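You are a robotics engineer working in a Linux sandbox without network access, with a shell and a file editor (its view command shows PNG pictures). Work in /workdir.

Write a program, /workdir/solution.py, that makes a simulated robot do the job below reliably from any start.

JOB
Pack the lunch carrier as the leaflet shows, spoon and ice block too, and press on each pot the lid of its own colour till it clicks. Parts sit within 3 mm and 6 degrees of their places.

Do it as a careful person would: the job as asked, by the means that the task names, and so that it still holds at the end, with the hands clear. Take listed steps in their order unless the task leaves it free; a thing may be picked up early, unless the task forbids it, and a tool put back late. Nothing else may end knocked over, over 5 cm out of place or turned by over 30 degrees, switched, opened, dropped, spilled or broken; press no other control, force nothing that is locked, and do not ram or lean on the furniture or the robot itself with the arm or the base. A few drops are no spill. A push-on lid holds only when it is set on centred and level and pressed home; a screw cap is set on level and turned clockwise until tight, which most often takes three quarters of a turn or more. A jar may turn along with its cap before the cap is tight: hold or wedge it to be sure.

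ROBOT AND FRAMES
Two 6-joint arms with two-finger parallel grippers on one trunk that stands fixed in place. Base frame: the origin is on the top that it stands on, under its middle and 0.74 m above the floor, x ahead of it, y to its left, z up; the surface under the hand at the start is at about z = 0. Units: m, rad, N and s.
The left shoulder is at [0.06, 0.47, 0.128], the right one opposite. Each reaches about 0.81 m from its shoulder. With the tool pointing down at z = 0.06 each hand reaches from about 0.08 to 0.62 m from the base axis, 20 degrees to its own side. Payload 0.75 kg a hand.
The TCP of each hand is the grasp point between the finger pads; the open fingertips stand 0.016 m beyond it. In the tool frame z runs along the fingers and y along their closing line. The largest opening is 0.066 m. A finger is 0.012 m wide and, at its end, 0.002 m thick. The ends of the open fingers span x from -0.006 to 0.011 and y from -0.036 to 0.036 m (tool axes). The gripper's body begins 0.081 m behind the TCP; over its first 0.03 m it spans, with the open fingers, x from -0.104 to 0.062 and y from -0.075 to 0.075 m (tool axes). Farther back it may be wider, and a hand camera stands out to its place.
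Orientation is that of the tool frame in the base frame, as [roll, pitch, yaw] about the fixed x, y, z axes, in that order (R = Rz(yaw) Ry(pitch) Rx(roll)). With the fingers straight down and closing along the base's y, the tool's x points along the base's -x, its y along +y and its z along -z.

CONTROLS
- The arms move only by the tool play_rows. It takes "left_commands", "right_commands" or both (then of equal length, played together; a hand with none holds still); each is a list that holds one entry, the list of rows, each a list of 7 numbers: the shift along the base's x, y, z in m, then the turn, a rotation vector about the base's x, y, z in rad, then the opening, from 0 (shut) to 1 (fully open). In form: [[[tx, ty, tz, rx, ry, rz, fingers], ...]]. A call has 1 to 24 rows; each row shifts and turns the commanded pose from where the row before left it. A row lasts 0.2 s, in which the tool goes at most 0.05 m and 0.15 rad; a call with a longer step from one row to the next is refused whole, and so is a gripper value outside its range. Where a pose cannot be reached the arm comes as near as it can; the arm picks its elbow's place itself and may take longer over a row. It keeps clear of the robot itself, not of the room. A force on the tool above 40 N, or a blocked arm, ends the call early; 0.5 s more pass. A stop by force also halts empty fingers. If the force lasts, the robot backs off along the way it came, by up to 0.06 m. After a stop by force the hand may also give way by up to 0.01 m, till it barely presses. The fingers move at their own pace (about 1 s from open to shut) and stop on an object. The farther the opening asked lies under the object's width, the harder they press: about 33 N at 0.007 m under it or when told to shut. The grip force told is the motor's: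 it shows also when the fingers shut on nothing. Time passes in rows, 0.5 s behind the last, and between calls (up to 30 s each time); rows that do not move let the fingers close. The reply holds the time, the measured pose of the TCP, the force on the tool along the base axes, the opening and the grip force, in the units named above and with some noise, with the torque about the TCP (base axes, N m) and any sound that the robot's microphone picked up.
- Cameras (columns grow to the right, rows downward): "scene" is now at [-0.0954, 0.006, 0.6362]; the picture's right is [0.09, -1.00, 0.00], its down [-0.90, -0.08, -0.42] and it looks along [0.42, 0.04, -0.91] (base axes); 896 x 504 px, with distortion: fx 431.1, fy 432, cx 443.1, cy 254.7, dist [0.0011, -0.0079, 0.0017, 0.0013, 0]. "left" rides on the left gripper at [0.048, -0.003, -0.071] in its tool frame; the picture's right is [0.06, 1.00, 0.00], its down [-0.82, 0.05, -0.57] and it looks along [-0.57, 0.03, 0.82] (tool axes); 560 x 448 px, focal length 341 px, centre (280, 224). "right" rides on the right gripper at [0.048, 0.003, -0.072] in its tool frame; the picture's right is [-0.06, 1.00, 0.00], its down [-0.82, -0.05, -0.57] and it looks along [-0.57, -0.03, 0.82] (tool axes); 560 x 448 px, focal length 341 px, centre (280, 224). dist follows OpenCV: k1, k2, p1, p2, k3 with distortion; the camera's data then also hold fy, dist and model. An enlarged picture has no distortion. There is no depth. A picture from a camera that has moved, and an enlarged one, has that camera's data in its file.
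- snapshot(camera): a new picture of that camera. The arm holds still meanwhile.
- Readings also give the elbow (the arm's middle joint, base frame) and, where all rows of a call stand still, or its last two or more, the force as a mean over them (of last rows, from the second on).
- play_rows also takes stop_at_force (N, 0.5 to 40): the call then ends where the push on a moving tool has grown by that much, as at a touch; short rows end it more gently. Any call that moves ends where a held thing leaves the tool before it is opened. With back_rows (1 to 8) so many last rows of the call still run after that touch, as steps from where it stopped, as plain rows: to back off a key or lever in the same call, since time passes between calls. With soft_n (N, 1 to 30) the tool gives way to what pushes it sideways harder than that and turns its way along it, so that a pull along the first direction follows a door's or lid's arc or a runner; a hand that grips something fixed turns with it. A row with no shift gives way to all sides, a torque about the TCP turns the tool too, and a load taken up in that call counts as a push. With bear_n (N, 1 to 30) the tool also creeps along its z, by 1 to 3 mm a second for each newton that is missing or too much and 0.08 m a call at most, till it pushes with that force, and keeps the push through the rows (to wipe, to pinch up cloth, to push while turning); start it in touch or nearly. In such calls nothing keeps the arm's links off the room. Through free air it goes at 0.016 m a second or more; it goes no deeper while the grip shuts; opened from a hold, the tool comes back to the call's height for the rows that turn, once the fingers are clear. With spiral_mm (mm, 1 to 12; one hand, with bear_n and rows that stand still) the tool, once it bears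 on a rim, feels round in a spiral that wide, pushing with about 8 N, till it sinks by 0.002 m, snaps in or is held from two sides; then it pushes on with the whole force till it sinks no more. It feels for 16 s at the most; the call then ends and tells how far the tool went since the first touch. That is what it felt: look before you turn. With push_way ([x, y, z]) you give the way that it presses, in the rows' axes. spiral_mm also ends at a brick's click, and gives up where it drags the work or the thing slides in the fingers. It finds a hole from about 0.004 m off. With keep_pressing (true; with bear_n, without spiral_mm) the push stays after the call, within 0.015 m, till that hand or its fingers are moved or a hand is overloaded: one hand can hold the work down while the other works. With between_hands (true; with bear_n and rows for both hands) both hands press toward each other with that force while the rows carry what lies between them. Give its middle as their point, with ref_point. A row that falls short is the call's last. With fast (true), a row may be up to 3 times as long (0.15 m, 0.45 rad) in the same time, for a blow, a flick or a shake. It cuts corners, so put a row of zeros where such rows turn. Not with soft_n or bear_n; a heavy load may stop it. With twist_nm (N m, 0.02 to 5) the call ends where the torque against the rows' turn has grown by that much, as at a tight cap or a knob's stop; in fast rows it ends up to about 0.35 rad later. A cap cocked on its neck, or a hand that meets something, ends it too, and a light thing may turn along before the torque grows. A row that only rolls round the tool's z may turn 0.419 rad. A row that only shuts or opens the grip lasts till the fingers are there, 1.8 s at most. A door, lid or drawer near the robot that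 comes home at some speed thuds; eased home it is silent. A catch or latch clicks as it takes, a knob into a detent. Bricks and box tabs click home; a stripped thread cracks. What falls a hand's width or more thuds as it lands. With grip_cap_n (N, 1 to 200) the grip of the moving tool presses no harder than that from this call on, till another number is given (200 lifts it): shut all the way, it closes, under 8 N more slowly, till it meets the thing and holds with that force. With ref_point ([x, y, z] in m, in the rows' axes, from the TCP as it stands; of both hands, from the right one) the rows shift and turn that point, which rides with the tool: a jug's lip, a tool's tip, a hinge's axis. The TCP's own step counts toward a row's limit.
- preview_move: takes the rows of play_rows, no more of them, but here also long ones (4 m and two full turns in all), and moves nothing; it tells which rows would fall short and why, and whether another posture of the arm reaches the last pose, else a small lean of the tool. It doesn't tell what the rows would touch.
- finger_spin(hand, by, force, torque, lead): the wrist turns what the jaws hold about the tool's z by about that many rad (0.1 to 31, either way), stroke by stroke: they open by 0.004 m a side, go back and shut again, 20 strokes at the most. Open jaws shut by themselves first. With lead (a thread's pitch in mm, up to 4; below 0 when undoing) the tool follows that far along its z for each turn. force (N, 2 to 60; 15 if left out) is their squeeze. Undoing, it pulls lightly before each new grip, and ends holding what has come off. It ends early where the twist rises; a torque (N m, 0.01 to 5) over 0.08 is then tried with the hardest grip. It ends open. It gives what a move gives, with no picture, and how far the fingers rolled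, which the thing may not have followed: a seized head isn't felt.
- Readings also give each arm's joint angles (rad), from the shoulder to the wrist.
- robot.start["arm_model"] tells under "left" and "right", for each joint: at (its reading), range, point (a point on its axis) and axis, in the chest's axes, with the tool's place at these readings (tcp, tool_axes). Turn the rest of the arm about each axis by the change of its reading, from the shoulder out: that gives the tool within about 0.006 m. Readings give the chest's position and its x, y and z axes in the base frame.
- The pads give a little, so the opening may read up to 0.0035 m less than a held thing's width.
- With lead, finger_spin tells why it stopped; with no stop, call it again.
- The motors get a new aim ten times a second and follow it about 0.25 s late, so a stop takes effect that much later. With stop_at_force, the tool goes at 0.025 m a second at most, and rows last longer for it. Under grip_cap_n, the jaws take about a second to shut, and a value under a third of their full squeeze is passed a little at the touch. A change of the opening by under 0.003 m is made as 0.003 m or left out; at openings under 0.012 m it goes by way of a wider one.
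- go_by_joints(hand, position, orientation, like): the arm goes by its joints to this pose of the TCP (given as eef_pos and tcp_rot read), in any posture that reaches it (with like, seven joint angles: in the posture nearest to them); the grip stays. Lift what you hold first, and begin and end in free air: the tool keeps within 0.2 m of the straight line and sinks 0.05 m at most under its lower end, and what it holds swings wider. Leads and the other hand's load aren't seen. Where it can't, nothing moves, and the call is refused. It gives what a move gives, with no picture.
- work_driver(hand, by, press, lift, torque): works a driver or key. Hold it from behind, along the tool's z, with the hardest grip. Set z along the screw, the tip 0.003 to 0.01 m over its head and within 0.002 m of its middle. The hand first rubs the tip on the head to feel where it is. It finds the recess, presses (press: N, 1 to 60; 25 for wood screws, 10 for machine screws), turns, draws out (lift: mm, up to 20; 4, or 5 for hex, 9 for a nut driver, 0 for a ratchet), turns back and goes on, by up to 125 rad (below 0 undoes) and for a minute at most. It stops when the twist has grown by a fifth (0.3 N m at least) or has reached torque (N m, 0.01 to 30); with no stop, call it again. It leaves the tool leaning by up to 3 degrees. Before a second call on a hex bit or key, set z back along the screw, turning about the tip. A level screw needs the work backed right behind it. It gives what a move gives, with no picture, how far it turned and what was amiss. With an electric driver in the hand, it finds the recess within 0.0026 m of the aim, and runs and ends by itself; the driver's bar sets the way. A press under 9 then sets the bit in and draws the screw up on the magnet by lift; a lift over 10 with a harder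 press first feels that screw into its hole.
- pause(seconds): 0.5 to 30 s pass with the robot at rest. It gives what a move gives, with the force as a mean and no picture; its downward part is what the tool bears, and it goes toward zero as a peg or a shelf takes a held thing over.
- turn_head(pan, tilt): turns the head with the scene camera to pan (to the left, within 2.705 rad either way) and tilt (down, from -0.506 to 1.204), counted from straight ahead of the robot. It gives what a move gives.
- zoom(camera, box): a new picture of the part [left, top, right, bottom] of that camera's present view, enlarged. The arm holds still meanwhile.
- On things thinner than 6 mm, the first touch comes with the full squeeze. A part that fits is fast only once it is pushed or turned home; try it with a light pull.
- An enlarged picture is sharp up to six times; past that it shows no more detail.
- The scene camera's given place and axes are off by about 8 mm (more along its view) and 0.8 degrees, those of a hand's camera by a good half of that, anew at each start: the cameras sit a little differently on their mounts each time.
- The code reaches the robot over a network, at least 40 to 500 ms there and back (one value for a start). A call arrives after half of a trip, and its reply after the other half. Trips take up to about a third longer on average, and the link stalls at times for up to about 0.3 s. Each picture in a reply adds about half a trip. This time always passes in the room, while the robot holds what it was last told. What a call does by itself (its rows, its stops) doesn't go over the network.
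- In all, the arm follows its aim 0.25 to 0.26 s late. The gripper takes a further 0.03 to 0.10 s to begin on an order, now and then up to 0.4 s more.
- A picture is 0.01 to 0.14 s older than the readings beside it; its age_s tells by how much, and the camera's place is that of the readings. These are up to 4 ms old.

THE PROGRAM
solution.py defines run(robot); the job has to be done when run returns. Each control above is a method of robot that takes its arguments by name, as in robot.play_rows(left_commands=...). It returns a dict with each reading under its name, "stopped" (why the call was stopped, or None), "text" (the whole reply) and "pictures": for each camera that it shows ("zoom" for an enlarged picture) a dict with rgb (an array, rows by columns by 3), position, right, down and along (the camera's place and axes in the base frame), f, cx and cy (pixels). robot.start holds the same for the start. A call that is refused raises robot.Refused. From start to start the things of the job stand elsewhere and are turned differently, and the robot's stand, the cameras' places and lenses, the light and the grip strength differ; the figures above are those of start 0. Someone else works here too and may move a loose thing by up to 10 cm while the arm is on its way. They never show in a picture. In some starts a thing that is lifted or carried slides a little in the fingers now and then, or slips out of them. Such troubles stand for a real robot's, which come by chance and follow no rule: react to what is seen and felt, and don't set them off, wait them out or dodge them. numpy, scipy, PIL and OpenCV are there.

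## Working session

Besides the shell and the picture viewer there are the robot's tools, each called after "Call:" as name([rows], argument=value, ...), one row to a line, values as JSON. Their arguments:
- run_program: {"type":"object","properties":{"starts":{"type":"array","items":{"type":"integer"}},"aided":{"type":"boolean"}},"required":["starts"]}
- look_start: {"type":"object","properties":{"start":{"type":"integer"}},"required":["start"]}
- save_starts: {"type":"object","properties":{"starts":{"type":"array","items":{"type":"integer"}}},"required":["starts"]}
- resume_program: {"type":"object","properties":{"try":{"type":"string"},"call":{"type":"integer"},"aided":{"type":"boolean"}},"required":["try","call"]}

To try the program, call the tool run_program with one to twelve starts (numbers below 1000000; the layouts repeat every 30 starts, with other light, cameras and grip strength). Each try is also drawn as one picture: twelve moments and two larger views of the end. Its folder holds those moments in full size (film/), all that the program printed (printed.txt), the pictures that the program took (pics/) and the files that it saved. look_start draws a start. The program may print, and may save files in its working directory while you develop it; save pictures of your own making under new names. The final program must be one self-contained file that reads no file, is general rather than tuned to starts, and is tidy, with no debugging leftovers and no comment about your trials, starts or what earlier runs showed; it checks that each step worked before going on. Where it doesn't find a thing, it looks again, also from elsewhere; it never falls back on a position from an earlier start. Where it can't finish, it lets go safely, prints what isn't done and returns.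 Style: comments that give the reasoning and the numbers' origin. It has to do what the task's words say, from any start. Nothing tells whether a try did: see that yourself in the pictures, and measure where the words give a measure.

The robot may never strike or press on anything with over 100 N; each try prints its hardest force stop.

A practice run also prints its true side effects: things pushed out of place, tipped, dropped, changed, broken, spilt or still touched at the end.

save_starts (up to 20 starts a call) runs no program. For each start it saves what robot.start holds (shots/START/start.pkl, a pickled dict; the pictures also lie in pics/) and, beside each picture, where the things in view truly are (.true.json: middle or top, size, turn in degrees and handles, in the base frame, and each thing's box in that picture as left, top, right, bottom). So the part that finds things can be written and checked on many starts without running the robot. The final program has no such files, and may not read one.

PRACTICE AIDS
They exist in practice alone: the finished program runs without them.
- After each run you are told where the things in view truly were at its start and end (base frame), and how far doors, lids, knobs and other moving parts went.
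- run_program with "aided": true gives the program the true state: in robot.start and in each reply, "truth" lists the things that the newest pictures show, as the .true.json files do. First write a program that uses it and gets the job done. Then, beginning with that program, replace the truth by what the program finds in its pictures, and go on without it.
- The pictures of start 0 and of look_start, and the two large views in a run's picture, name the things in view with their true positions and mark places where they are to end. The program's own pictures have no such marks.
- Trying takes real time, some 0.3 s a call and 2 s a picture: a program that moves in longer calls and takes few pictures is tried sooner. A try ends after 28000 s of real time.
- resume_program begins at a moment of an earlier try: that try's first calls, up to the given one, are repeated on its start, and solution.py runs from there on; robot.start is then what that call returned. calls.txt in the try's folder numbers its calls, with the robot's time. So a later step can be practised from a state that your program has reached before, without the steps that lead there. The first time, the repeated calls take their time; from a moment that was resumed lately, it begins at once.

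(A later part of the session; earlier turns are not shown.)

View /workdir/dev/sheet0.png

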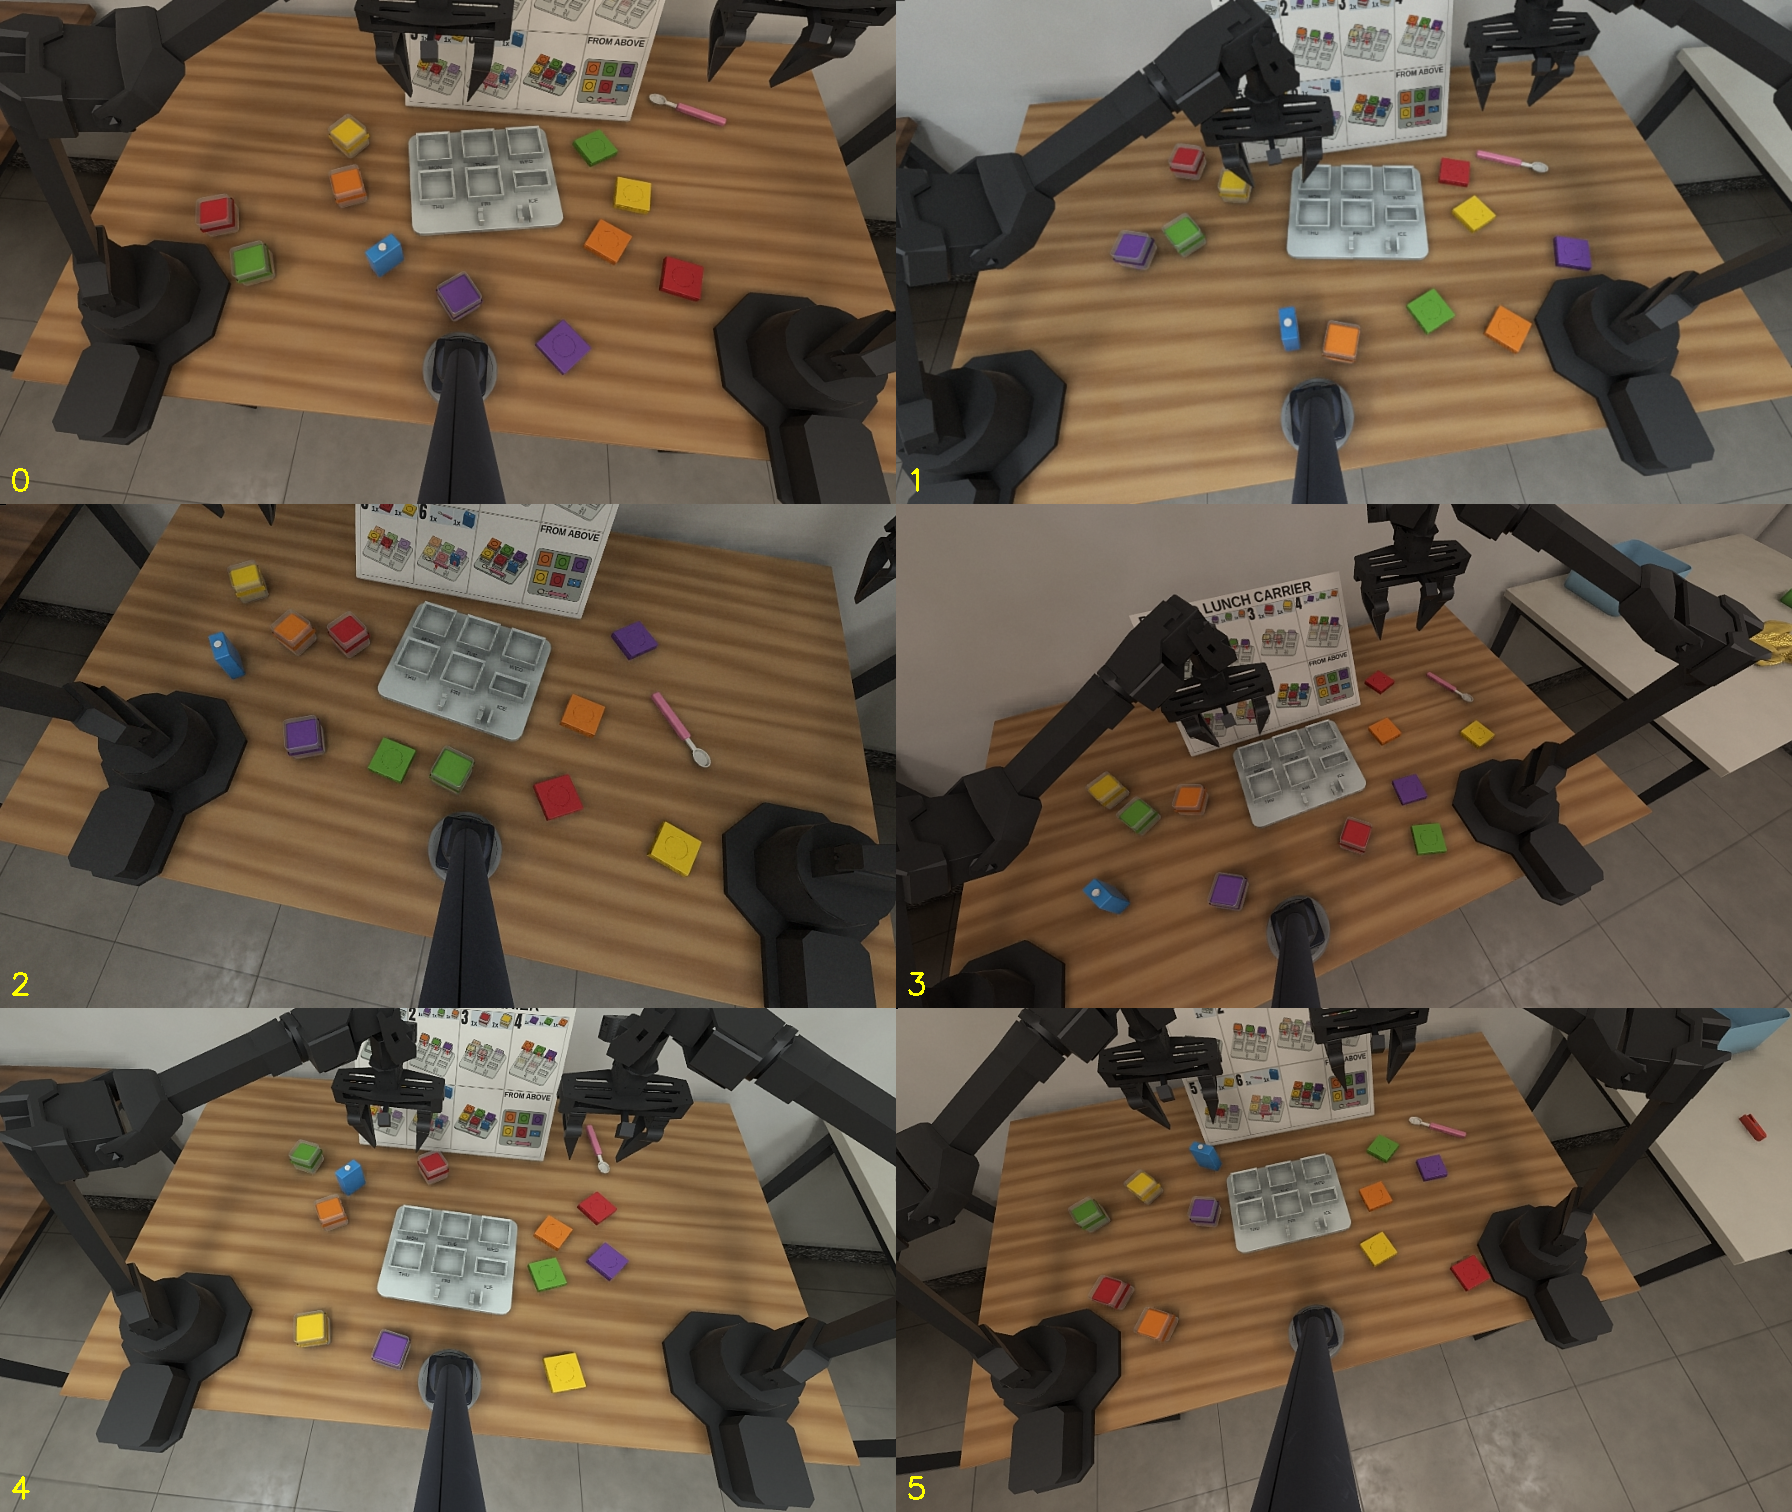

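```bash
cd /workdir; cat > solution.py <<'E'
import numpy as np, pickle
def run(robot):
    # arms aside
    L=[[0,0.04,0.0,0,0,0,1]]*7
    R=[[0,-0.02,0.0,0,0,0,1]]*7
    r=robot.play_rows(left_commands=[L],right_commands=[R])
    print(r['text']); print(list(r['pictures']))
    r=robot.turn_head(pan=-0.1,tilt=0.65)
    print(r['text']); print(list(r['pictures']))
    r=robot.snapshot(camera='scene')
    print(r['text'])
    p=r['pictures']['scene']
    def proj(P):
        d=np.array(P)-p['position']; z=d@p['along']
        return p['cx']+p['f']*(d@p['right'])/z, p['cy']+p['f']*(d@p['down'])/z
    u,v=proj([0.56,-0.066,0.14])
    r=robot.zoom(camera='scene',box=[int(u-150),int(v-90),int(u+150),int(v+90)])
    print(r['text']); print({k:(v if k!='rgb' else v.shape) for k,v in r['pictures']['zoom'].items()})
    for du in (-1,1):
        for dv in (-1,1):
            r=robot.zoom(camera='scene',box=[int(u+du*62-72),int(v+dv*36-42),int(u+du*62+72),int(v+dv*36+42)])
    r=robot.turn_head(pan=0,tilt=1.1)
    r=robot.snapshot(camera='scene')
    p=r['pictures']['scene']
    for P,w in (([0.333,-0.012,0.014],100),([0.284,0.211,0.022],45),([0.16,0.128,0.03],45),([0.522,-0.383,0.006],55),([0.229,-0.22,0.007],45)):
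        u,v=proj(P)
        r=robot.zoom(camera='scene',box=[int(u-w),int(v-w*.7),int(u+w),int(v+w*.7)])
        print({k:(v if k!='rgb' else v.shape) for k,v in r['pictures']['zoom'].items()})
    print(r.keys()); print(r.get('truth'))
E
```

```text
(no output)
```

Call:
run_program(starts=[0], aided=true)

```text
start 0: the program ran to its end; ended at 9 s after 15 calls; force stops 0; side effects: none; picture: runs/004_start0/film.png
truly, at the start (base frame, m): lunch carrier middle [0.333, -0.012, 0.014], turned -80.0 degrees; carrot pot middle [0.284, 0.211, 0.022], turned -68.0 degrees; pea pot middle [0.131, 0.332, 0.022], turned 23.0 degrees; plum pot middle [0.108, 0.01, 0.022], turned 127.0 degrees; mango pot middle [0.389, 0.23, 0.022], turned -128.0 degrees; beetroot pot middle [0.209, 0.413, 0.022], turned -162.0 degrees; ice block middle [0.16, 0.128, 0.032], turned -45.0 degrees; feeding spoon middle [0.522, -0.383, 0.006], turned -111.0 degrees; orange pot lid middle [0.229, -0.22, 0.007], turned 150.0 degrees; green pot lid middle [0.416, -0.209, 0.007], turned 123.0 degrees; purple pot lid middle [0.052, -0.146, 0.007], turned -45.0 degrees; yellow pot lid middle [0.321, -0.266, 0.007], turned 82.0 degrees; red pot lid middle [0.176, -0.329, 0.007], turned 77.0 degrees; leaflet middle [0.582, -0.066, 0.133], turned -90.0 degrees
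truly, at the end (base frame, m): lunch carrier middle [0.333, -0.012, 0.014], turned -80.0 degrees; carrot pot middle [0.284, 0.211, 0.022], turned -68.0 degrees; pea pot middle [0.131, 0.332, 0.022], turned 23.0 degrees; plum pot middle [0.108, 0.01, 0.022], turned 127.0 degrees; mango pot middle [0.389, 0.23, 0.022], turned -128.0 degrees; beetroot pot middle [0.209, 0.413, 0.022], turned -162.0 degrees; ice block middle [0.16, 0.128, 0.032], turned -45.0 degrees; feeding spoon middle [0.522, -0.383, 0.006], turned -111.0 degrees; orange pot lid middle [0.229, -0.22, 0.007], turned 150.0 degrees; green pot lid middle [0.416, -0.209, 0.007], turned 123.0 degrees; purple pot lid middle [0.052, -0.146, 0.007], turned -45.0 degrees; yellow pot lid middle [0.321, -0.266, 0.007], turned 82.0 degrees; red pot lid middle [0.176, -0.329, 0.007], turned 77.0 degrees
 (506, 896, 3)}
{'position': array([-0.092 , -0.    ,  0.6389]), 'right': array([-0.0011, -1.    ,  0.    ]), 'down': array([-0.8904,  0.001 , -0.4551]), 'along': array([ 4.551e-01, -5.000e-04, -8.904e-01]), 'f': 2820.8, 'cx': -826.9, 'cy': 1124.5, 'age_s': 0.048, 'rgb': (506, 896, 3)}
{'position': array([-0.092 , -0.    ,  0.6389]), 'right': array([-0.0011, -1.    ,  0.    ]), 'down': array([-0.8904,  0.001 , -0.4551]), 'along': array([ 4.551e-01, -5.000e-04, -8.904e-01]), 'f': 3465.0, 'cx': -619.1, 'cy': 246.7, 'age_s': 0.043, 'rgb': (506, 896, 3)}
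dict_keys(['stopped', 'text', '8.04 times; it has an f, cx and cy of its own', 'truth', 'pictures'])
[{'name': 'lunch carrier', 'centre': [0.333, -0.012, 0.014], 'size': [0.25, 0.204, 0.027], 'yaw': -80.0, 'tilt': 0, 'foot_top_z': [0.0, 0.027]}, {'name': 'carrot pot', 'centre': [0.284, 0.211, 0.022], 'size': [0.05, 0.05, 0.044], 'yaw': -68.0, 'tilt': 0, 'foot_top_z': [0.0, 0.044]}, {'name': 'pea pot', 'centre': [0.131, 0.332, 0.022], 'size': [0.05, 0.05, 0.044], 'yaw': 23.0, 'tilt': 0, 'foot_top_z': [0.0, 0.044]}, {'name': 'plum pot', 'centre': [0.108, 0.01, 0.022], 'size': [0.05, 0.05, 0.044], 'yaw': 127.0, 'tilt': 0, 'foot_top_z': [0.0, 0.044]}, {'name': 'mango pot', 'centre': [0.389, 0.23, 0.022], 'size': [0.05, 0.05, 0.044], 'yaw': -128.0, 'tilt': 0, 'foot_top_z': [0.0, 0.044]}, {'name': 'beetroot pot', 'centre': [0.209, 0.413, 0.022], 'size': [0.05, 0.05, 0.044], 'yaw': -162.0, 'tilt': 0, 'foot_top_z': [0.0, 0.044]}, {'name': 'ice block', 'centre': [0.16, 0.128, 0.032], 'size': [0.05, 0.024, 0.064], 'yaw': -45.0, 'tilt': 0, 'foot_top_z': [0.0, 0.064]}, {'name': 'feeding spoon', 'centre': [0.522, -0.383, 0.006], 'size': [0.142, 0.024, 0.012], 'yaw': -111.0, 'tilt': 0, 'foot_top_z': [0.0, 0.012]}, {'name': 'orange pot lid', 'centre': [0.229, -0.22, 0.007], 'size': [0.056, 0.056, 0.013], 'yaw': 150.0, 'tilt': 0, 'foot_top_z': [0.0, 0.013]}, {'name': 'green pot lid', 'centre': [0.416, -0.209, 0.007], 'size': [0.056, 0.056, 0.013], 'yaw': 123.0, 'tilt': 0, 'foot_top_z': [0.0, 0.013]}, {'name': 'purple pot lid', 'centre': [0.052, -0.146, 0.007], 'size': [0.056, 0.056, 0.013], 'yaw': -45.0, 'tilt': 0, 'foot_top_z': [0.0, 0.013]}, {'name': 'yellow pot lid', 'centre': [0.321, -0.266, 0.007], 'size': [0.056, 0.056, 0.013], 'yaw': 82.0, 'tilt': 0, 'foot_top_z': [0.0, 0.013]},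 {'name': 'red pot lid', 'centre': [0.176, -0.329, 0.007], 'size': [0.056, 0.056, 0.013], 'yaw': 77.0, 'tilt': 0, 'foot_top_z': [0.0, 0.013]}]
```

```bash
cd /workdir; ls runs/004_start0 runs/004_start0/*/; cat runs/004_start0/calls.txt; head -c 3500 runs/004_start0/printed.txt
```

```text
runs/004_start0:
calls.txt
film
film.png
pics
printed.txt
solution.py

runs/004_start0/film/:
00_0s.png
01_0s.png
02_4s.png
03_4s.png
04_4s.png
05_4s.png
06_7s.png
07_7s.png
08_7s.png
09_7s.png
10_9s.png
11_9s.png

runs/004_start0/pics/:
000_left.json
000_left.png
000_right.json
000_right.png
000_scene.json
000_scene.png
003_scene.json
003_scene.png
004_zoom.json
004_zoom.png
005_zoom.json
005_zoom.png
006_zoom.json
006_zoom.png
007_zoom.json
007_zoom.png
008_zoom.json
008_zoom.png
010_scene.json
010_scene.png
011_zoom.json
011_zoom.png
012_zoom.json
012_zoom.png
013_zoom.json
013_zoom.png
014_zoom.json
014_zoom.png
015_zoom.json
015_zoom.png
1 2.0 s play_rows
2 3.6 s turn_head
3 3.8 s snapshot
4 4.1 s zoom
5 4.5 s zoom
6 4.8 s zoom
7 5.2 s zoom
8 5.5 s zoom
9 7.1 s turn_head
10 7.3 s snapshot
11 7.7 s zoom
12 8.0 s zoom
13 8.4 s zoom
14 8.7 s zoom
15 9.1 s zoom
clock: 2.0
left_eef_pos: [0.2839, 0.3354, 0.2656]
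left_tcp_rot: [3.138, -0.008, 3.138]
left_contact_force: [3.4, -2.1, 1.6]
left_ft_torque: [-0.12, -0.1, -0.04]
left_width: 0.066
left_finger_force: 0.2
left_joint angles: [0.541, -0.311, 0.0, 1.77, 0.002, 1.691, 0.536]
left_elbow: [0.0299, 0.4882, 0.432]
right_eef_pos: [0.3096, -0.4224, 0.2889]
right_tcp_rot: [3.141, -0.016, -3.14]
right_contact_force: [3.0, 0.5, 2.5]
right_ft_torque: [0.05, -0.13, 0.02]
right_width: 0.066
right_finger_force: 0.0
right_joint angles: [0.187, -0.319, 0.0, 1.698, 0.002, 1.777, 0.185]
right_elbow: [0.0231, -0.4771, 0.4319]
left joints allow a turn about the tool's z of: [3.491, -2.443]
right joints allow a turn about the tool's z of: [2.793, -3.142]
chest position: [0.0001, -0.0, 0.1278]
chest axes: [[1.0, 0.0, 0.0], [0.0, 1.0, 0.0], [0.0, 0.0, 1.0]]
head pan, tilt: [0.091, 1.138]
[]
clock: 3.6
left_eef_pos: [0.2834, 0.3358, 0.2651]
left_tcp_rot: [3.138, -0.009, 3.138]
left_contact_force: [3.3, -2.4, 1.1]
left_ft_torque: [-0.08, -0.11, 0.0]
left_width: 0.066
left_finger_force: 0.0
left_joint angles: [0.539, -0.312, 0.0, 1.773, 0.002, 1.691, 0.536]
left_elbow: [0.0299, 0.4882, 0.432]
right_eef_pos: [0.3083, -0.423, 0.2886]
right_tcp_rot: [3.141, -0.014, -3.138]
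right_contact_force: [3.9, 1.0, 2.1]
right_ft_torque: [0.01, 0.04, -0.01]
right_width: 0.066
right_finger_force: 0.0
right_joint angles: [0.185, -0.323, 0.0, 1.703, 0.002, 1.777, 0.182]
right_elbow: [0.0221, -0.4769, 0.4309]
chest position: [0.0001, -0.0, 0.1278]
chest axes: [[1.0, 0.0, 0.0], [0.0, 1.0, 0.0], [0.0, 0.0, 1.0]]
head pan, tilt: [-0.098, 0.649]
[]
taken
2.81 times; it has an f, cx and cy of its own
{'position': array([-0.0653, -0.0093,  0.6761]), 'right': array([-0.0982, -0.9952,  0.    ]), 'down': array([-0.602 ,  0.0594, -0.7963]), 'along': array([ 0.7924, -0.0782, -0.6049]), 'f': 1212.8, 'cx': 457.2, 'cy': 185.0, 'age_s': 0.046, 'rgb': (506, 896, 3)}
{'position': array([-0.092 , -0.    ,  0.6389]), 'right': array([-0.0011, -1.    ,  0.    ]), 'down': array([-0.8904,  0.001 , -0.4551]), 'along': array([ 4.551e-01, -5.000e-04, -8.904e-01]), 'f': 1556.8, 'cx': 427.2, 'cy': 450.4, 'age_s': 0.02, 'rgb': (506, 896, 3)}
{'position': array([-0.092 , -0.    ,  0.6389]), 'right': array([-0.0011, -1.    ,  0.    ]), 'down': array([-0.8904,  0.001 , -0.4551]), 'along': array([ 4.551e-01, -5.000e-04, -8.904e-01]), 'f': 3455.8, 'cx': 1468.4, 'cy': 519.4, 'age_s': 0.036, 'rgb': (506, 896, 3)}
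{'position': array([-0.092 , -0.    ,  0.6389]), 'right': array([-0.0011, -1.    ,  0.    ]), 'down': array([-0.8904,  0.001 , -0.4551]), 'along': array([ 4.551e-01, -5.000e-04, -8.904e-01]), 'f': 3465.0, 'cx': 1132.6, 'cy': -18.0, 'age_s': 0.042, 'rgb': (506, 896, 3)}
{'position': array([-0.092 , -0.    ,  0.6389]), 'right': array([-0.0011, -1.    ,  0.    ]), 'down': array([-0.8904,  0.001 , -0.4551]), 'along': array([ 4.551e-01, -5.000e-04, -8.904e-01]), 'f': 2820.8, 'cx': -826.9, 'cy': 1124.5, 'age_s': 0.048, 'rgb': (506, 896, 3)}
{'position': array([-0.092 , -0.    ,  0.6389]), 'right': array([-0.0011, -1.    ,  0.    ]), 'down': array([-0.8904,  0.001 , -0.4551]), 'along': array([ 4.551e-01, -5.000e-04, -8.904e-01]), 'f': 3465.0, 'cx': -619.1, 'cy': 246.7, 'age_s': 0.043, 'rgb': (506, 896, 3)}
dict_keys(['stopped', 'text', '8.04 times; it has an f, cx and cy of its own', 'truth', 'pictures'])
[{'name': 'lunch carrier', 'centre': [0.333, -0.012, 0.014], 'size': [0.25, 0.204, 0.027], 'yaw': -80.0, 'tilt': 0, 
```

View /workdir/runs/004_start0/pics/004_zoom.png

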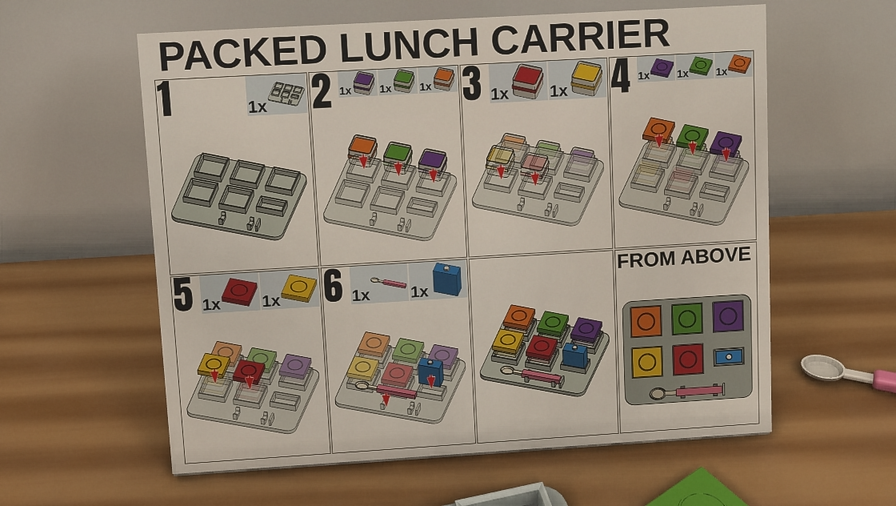

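```bash
cd /workdir; python3 -c "
import cv2,numpy as np
r=lambda n:cv2.imread(f'runs/004_start0/pics/{n:03d}_zoom.png')
cv2.imwrite('dev/a.png',np.vstack([np.hstack([r(5),r(7)]),np.hstack([r(6),r(8)])]))
cv2.imwrite('dev/b.png',np.vstack([np.hstack([r(12),r(13)]),np.hstack([r(14),r(15)])]))
"
```

```text
(no output)
```

View /workdir/dev/a.png

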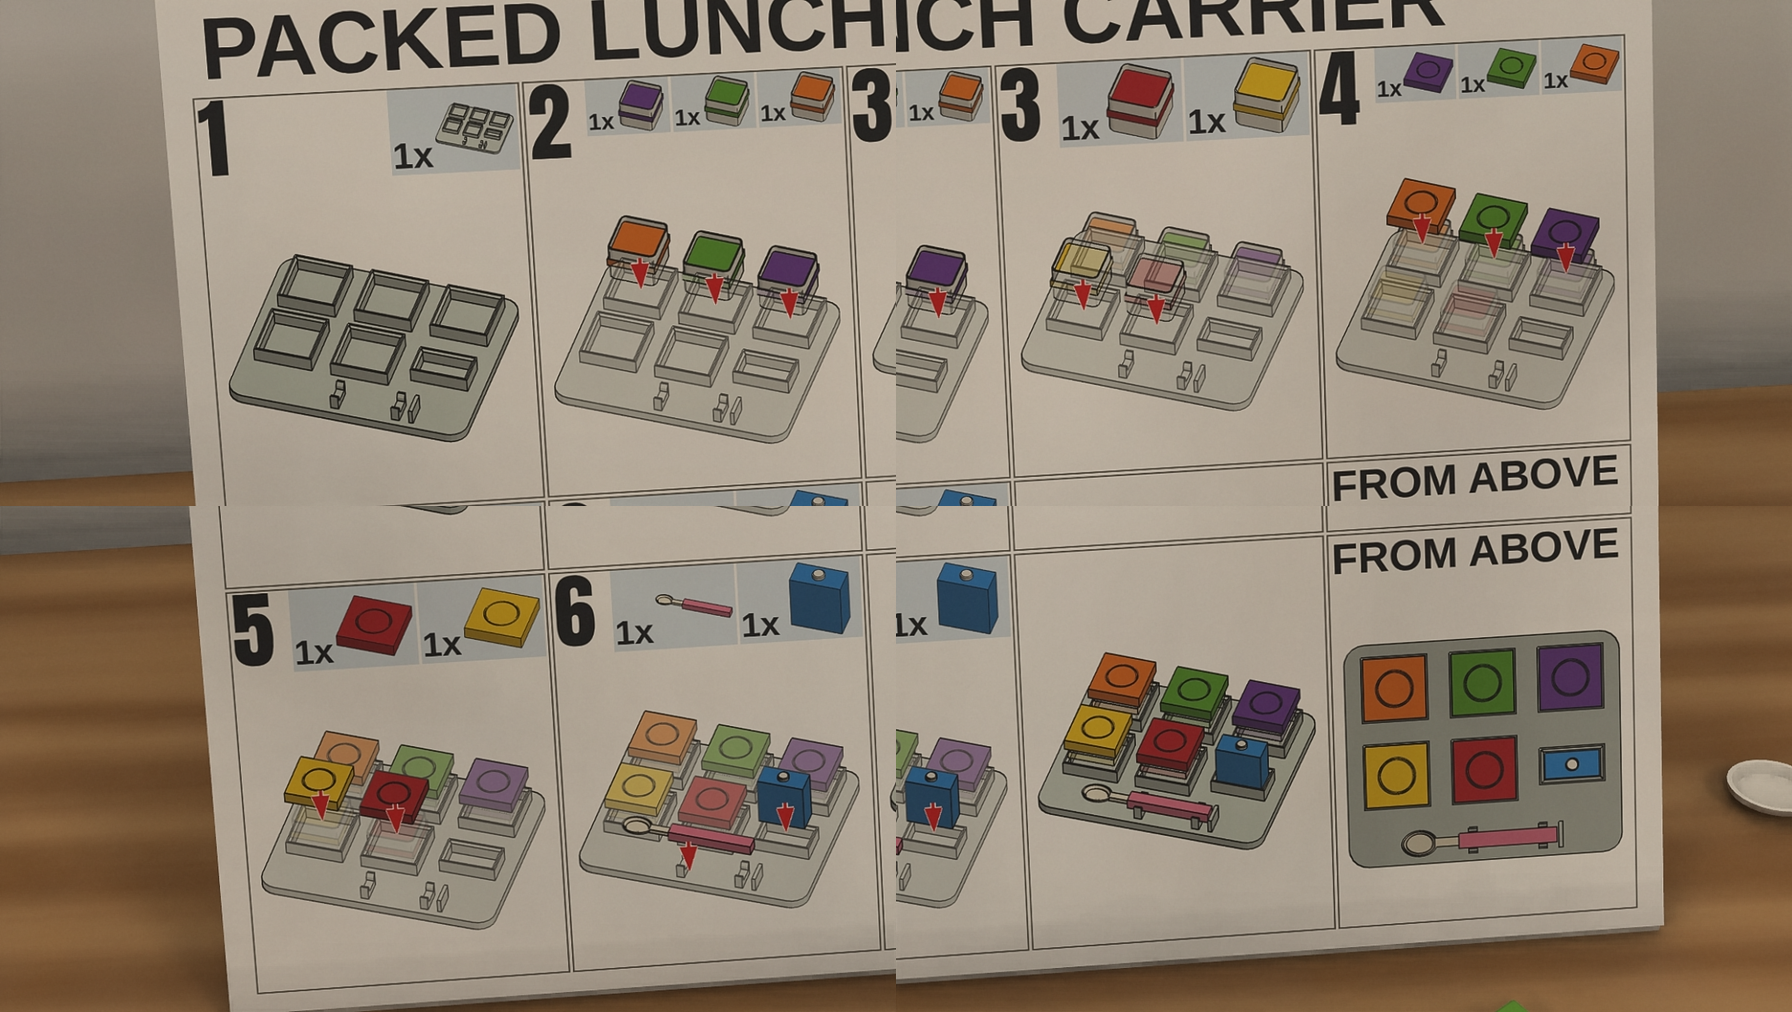

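View /workdir/dev/b.png

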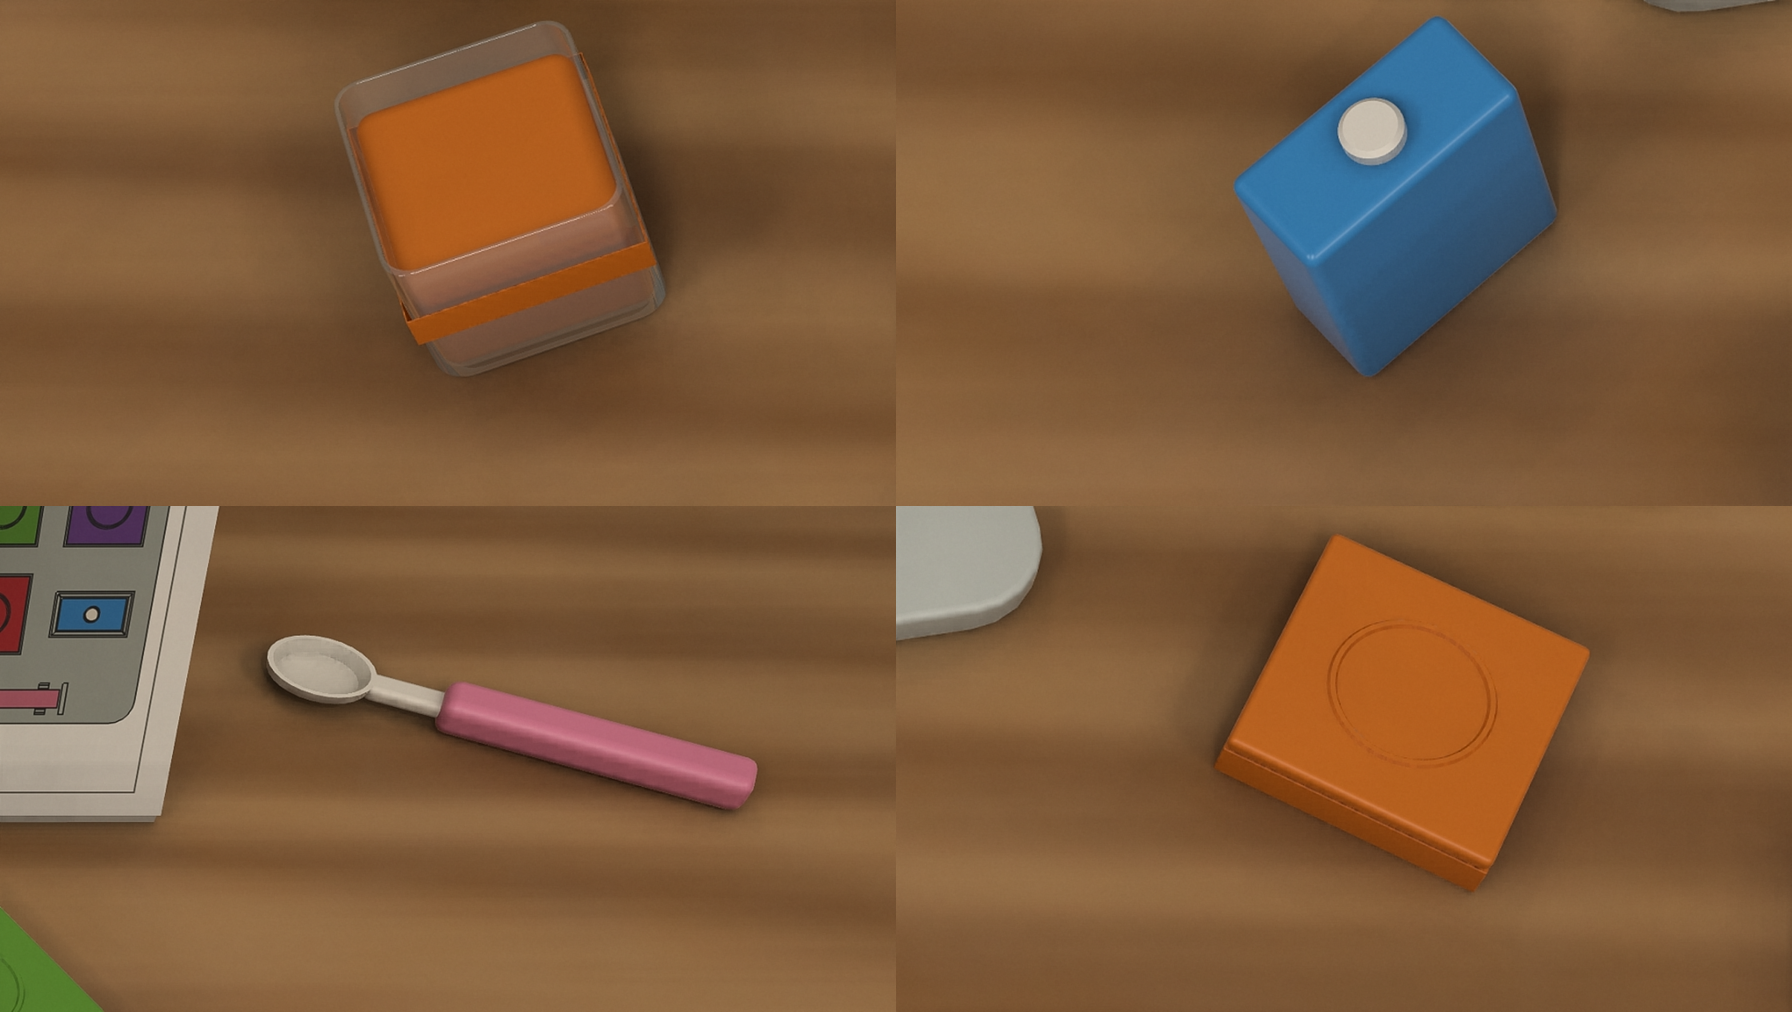

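View /workdir/runs/004_start0/pics/011_zoom.png

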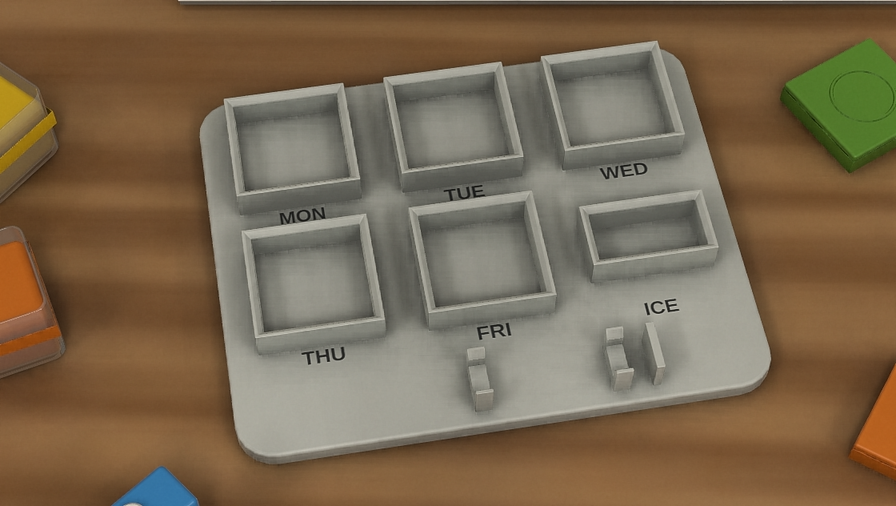

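View /workdir/runs/004_start0/film.png

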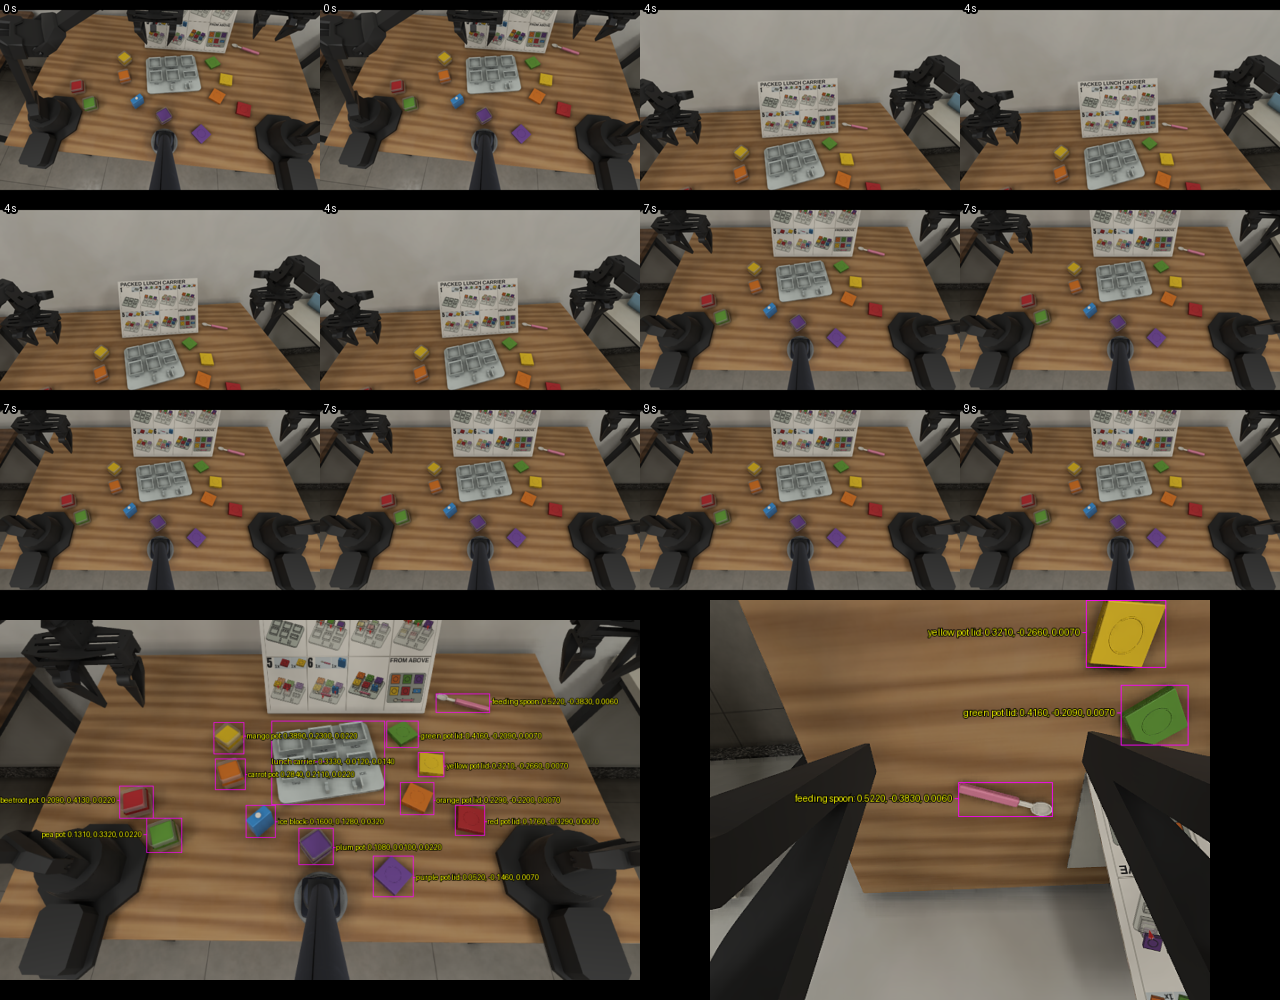

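```bash
cd /workdir; cat > dev/s2.py <<'E'
import pickle, cv2, numpy as np, json, collections
S=collections.defaultdict(collections.Counter)
ims=[]
for s in range(40):
    for t in json.load(open(f'shots/{s}/pics/000_scene.true.json'))['things']:
        S[t['name']][(tuple(t['size']),tuple(t['foot_top_z']))]+=1
    d=pickle.load(open(f'shots/{s}/start.pkl','rb'))
    p=d['pictures']['scene']
    if s<30: ims.append(cv2.resize(cv2.cvtColor(p['rgb'],cv2.COLOR_RGB2BGR)[:400,100:800],(400,228),interpolation=cv2.INTER_AREA))
    print(s,p['position'],p['f'],p['fy'],p['dist'],d['head pan, tilt'] if 'head pan, tilt' in d else '', d['arm_model']['left']['point'][1], d['chest position'],d['pictures']['left']['f'],d['pictures']['right']['f'],'dist' in d['pictures']['left']) if s<8 else 0
for k,v in S.items(): print(k,dict(v))
cv2.imwrite('dev/a.png',np.vstack([np.hstack(ims[6+i*4:10+i*4]) for i in range(6)]))
E
python3 dev/s2.py
```

```text
0 [-0.0954  0.006   0.6362] 431.1 432.0 [ 0.0011 -0.0079  0.0017  0.0013  0.    ] [0.091, 1.138] [0.06, 0.47, 0.0] [0.0001, -0.0, 0.1278] 341.2 341.2 False
1 [-0.0916 -0.0093  0.6398] 418.2 419.1 [ 0.0011 -0.0079  0.0017  0.0013  0.    ] [-0.134, 1.086] [0.06, 0.47, 0.0] [-0.0001, -0.0001, 0.1279] 341.2 341.2 False
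2 [-0.1013  0.0113  0.6324] 419.8 420.7 [ 0.0011 -0.0079  0.0017  0.0013  0.    ] [0.19, 1.201] [0.06, 0.47, 0.0] [-0.0001, 0.0003, 0.128] 341.2 341.2 False
3 [-0.0892 -0.0293  0.6473] 334.8 335.5 [ 0.0011 -0.0079  0.0017  0.0013  0.    ] [-0.393, 0.983] [0.06, 0.47, 0.0] [-0.0, -0.0001, 0.128] 341.2 341.2 False
4 [-0.0934  0.0048  0.6377] 372.1 372.9 [ 0.0011 -0.0079  0.0017  0.0013  0.    ] [0.072, 1.115] [0.06, 0.47, 0.0] [-0.0001, -0.0, 0.1278] 341.2 341.2 False
5 [-0.1013 -0.0142  0.6321] 334.9 335.6 [ 0.0011 -0.0079  0.0017  0.0013  0.    ] [-0.239, 1.194] [0.06, 0.47, 0.0] [-0.0002, 0.0, 0.128] 341.2 341.2 False
6 [-0.0946  0.0042  0.6368] 354.8 355.6 [ 0.0011 -0.0079  0.0017  0.0013  0.    ] [0.063, 1.129] [0.06, 0.47, 0.0] [-0.0001, 0.0, 0.1282] 341.2 341.2 False
7 [-0.0912 -0.0036  0.6397] 396.1 397.0 [ 0.0011 -0.0079  0.0017  0.0013  0.    ] [-0.052, 1.087] [0.06, 0.47, 0.0] [0.0, -0.0001, 0.1281] 341.2 341.2 False
lunch carrier {((0.25, 0.204, 0.027), (0.0, 0.027)): 40}
carrot pot {((0.05, 0.05, 0.044), (0.0, 0.044)): 40}
pea pot {((0.05, 0.05, 0.044), (0.0, 0.044)): 40}
plum pot {((0.05, 0.05, 0.044), (0.0, 0.044)): 40}
mango pot {((0.05, 0.05, 0.044), (0.0, 0.044)): 40}
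beetroot pot {((0.05, 0.05, 0.044), (0.0, 0.044)): 40}
ice block {((0.05, 0.024, 0.064), (0.0, 0.064)): 40}
feeding spoon {((0.142, 0.024, 0.012), (0.0, 0.012)): 40}
orange pot lid {((0.056, 0.056, 0.013), (0.0, 0.013)): 40}
green pot lid {((0.056, 0.056, 0.013), (0.0, 0.013)): 40}
purple pot lid {((0.056, 0.056, 0.013), (0.0, 0.013)): 40}
yellow pot lid {((0.056, 0.056, 0.013), (0.0, 0.013)): 40}
red pot lid {((0.056, 0.056, 0.013), (0.0, 0.013)): 40}
leaflet {((0.42, 0.193, 0.265), (0.0, 0.265)): 39}
```

View /workdir/dev/a.png

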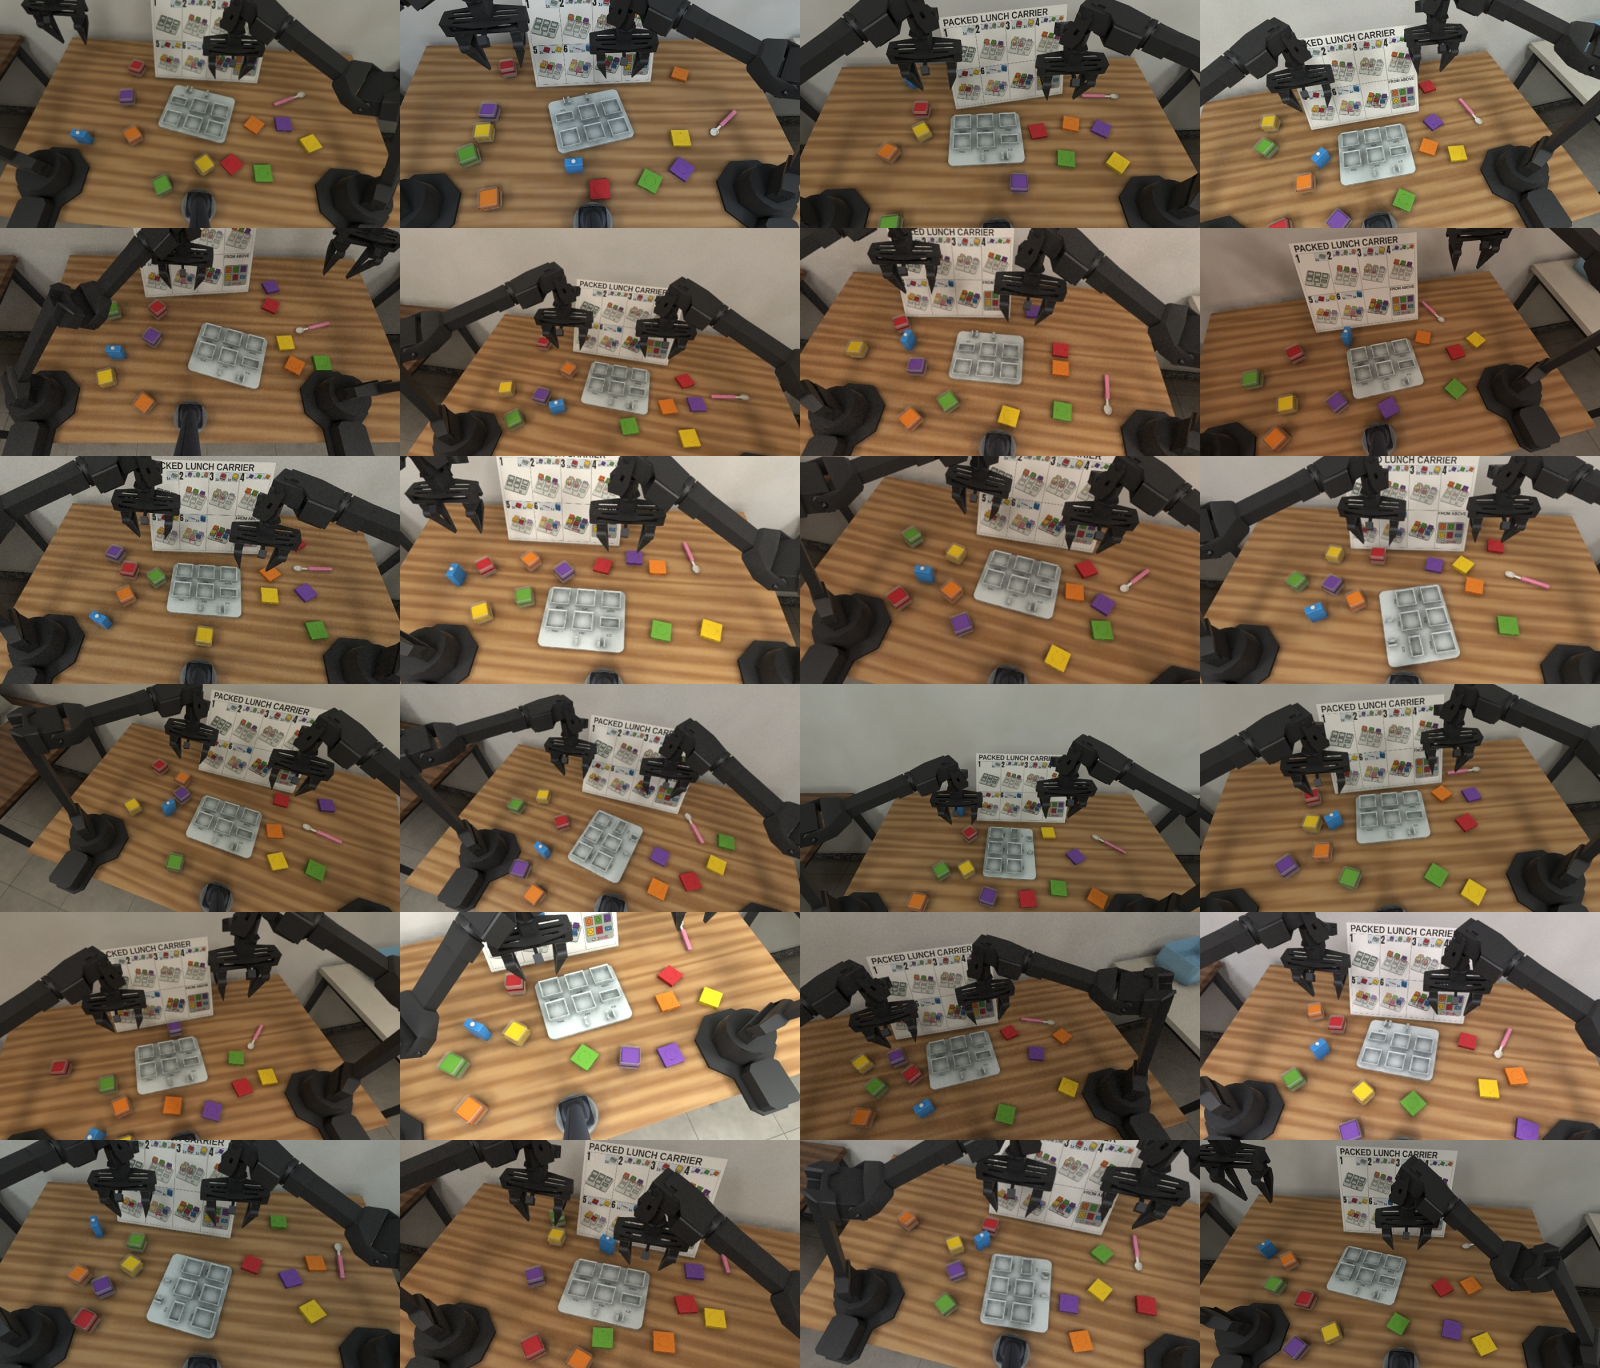

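```bash
cd /workdir; cat > dev/explib.py <<'E'
import numpy as np, pickle, time
from scipy.spatial.transform import Rotation as Rot
LOG=[]
class W:
    """logging wrapper"""
    def __init__(s,robot):
        s.r=robot; s.last=robot.start; s.n=0; s.grip={'left':1.0,'right':1.0}
        LOG.append(('start',{},s.strip(robot.start),None))
    def strip(s,r):
        r=dict(r); r['pictures']={k:{a:b for a,b in v.items() if a!='rgb'} for k,v in r.get('pictures',{}).items()}
        return r
    def call(s,name,tag=None,**k):
        s.n+=1
        r=getattr(s.r,name)(**k)
        LOG.append((name,k,s.strip(r),tag))
        if 'left_eef_pos' in r: s.last=r
        if r.get('stopped'): print('STOP',s.n,r['stopped'])
        return r
    def pose(s,h):
        return np.array(s.last[h+'_eef_pos']),Rot.from_euler('xyz',s.last[h+'_tcp_rot'])
    def rel(s,h,d,rv=(0,0,0),g=None,step=0.04,still=0,tag=None,**k):
        if g is not None: s.grip[h]=g
        d=np.array(d,float); rv=np.array(rv,float)
        n=max(1,int(np.ceil(np.linalg.norm(d)/step)),int(np.ceil(np.linalg.norm(rv)/0.14)))
        rows=[[*map(float,d/n),*map(float,rv/n),s.grip[h]]]*n+[[0,0,0,0,0,0,s.grip[h]]]*still
        for i in range(0,len(rows),24):
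            r=s.call('play_rows',tag=tag,**{h+'_commands':[rows[i:i+24]]},**k)
        return r
    def go(s,h,p,R,**k):
        p0,R0=s.pose(h)
        return s.rel(h,np.array(p)-p0,(R*R0.inv()).as_rotvec(),**k)
    def save(s):
        pickle.dump(LOG,open('log.pkl','wb'))
def down(yaw=0,tilt=0):
    """yaw: heading of the camera's view (deg); tilt>0: tip leans along the heading"""
    return Rot.from_euler('z',yaw,degrees=True)*Rot.from_euler('y',-tilt,degrees=True)*Rot.from_matrix(np.diag([-1.,1,-1]))
def proj(p,P):
    d=np.array(P)-p['position']; z=d@p['along']
    return p['cx']+p['f']*(d@p['right'])/z, p['cy']+p['f']*(d@p['down'])/z
E
cat dev/explib.py > solution.py; cat >> solution.py <<'E'
def run(robot):
    w=W(robot); t0=time.time()
    T={t['name']:t for t in robot.start['truth']}
    c=np.array(T['lunch carrier']['centre']); c[2]=0
    w.go('right',[0.3,-0.42,0.25],down(0))
    w.go('left',[0.3,0.38,0.25],down(0))
    w.call('turn_head',pan=0,tilt=1.0)
    r=w.call('snapshot',camera='scene'); p=r['pictures']['scene']
    u,v=proj(p,c)
    w.call('zoom',camera='scene',box=[int(u-100),int(v-56),int(u+100),int(v+56)])
    for h,sg in (('left',1),('right',-1)):
        for (dx,dy,z,yaw,tilt) in [(-.08,.0,.2,0,0),(-.08,.05,.12,0,0),(-.05,.05,.08,0,0),(-.05,.08,.16,-45,0),(0,.08,.16,-90,0),(0,.08,.10,-90,15),(0,.04,.12,-90,-15),(.03,.08,.16,-135,0),(.03,.05,.12,-175,0),(-.08,.02,.12,-90,20),(-.08,-.02,.16,0,-15),(-.08,-.02,.16,45,0),(-.05,-.0,.12,90,0),(-.08,.0,.2,0,0)]:
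            w.go(h,c+[dx,sg*dy,z],down(sg*yaw,tilt),still=2)
            r=w.call('snapshot',camera=h)
            print(h,w.n,w.last[h+'_eef_pos'],np.round(c+[dx,sg*dy,z],4),w.last[h+'_contact_force'],list(r.keys()))
            if yaw==-90 and tilt==0: w.call('snapshot',camera='scene')
        r=w.call('zoom',camera=h,box=[140,20,420,244])
        print({k:(v if k!='rgb' else v.shape) for k,v in r['pictures']['zoom'].items()})
        for g in (0.75,0.5,0.2,0,1):
            w.rel(h,[0,0,0],g=g); print(g,w.last[h+'_width'],w.last[h+'_finger_force'],w.last['clock'])
            w.call('snapshot',camera=h)
        w.go(h,[0.3,sg*0.38,0.25],down(0))
    w.save(); print(time.time()-t0)
E
```

```text
(no output)
```

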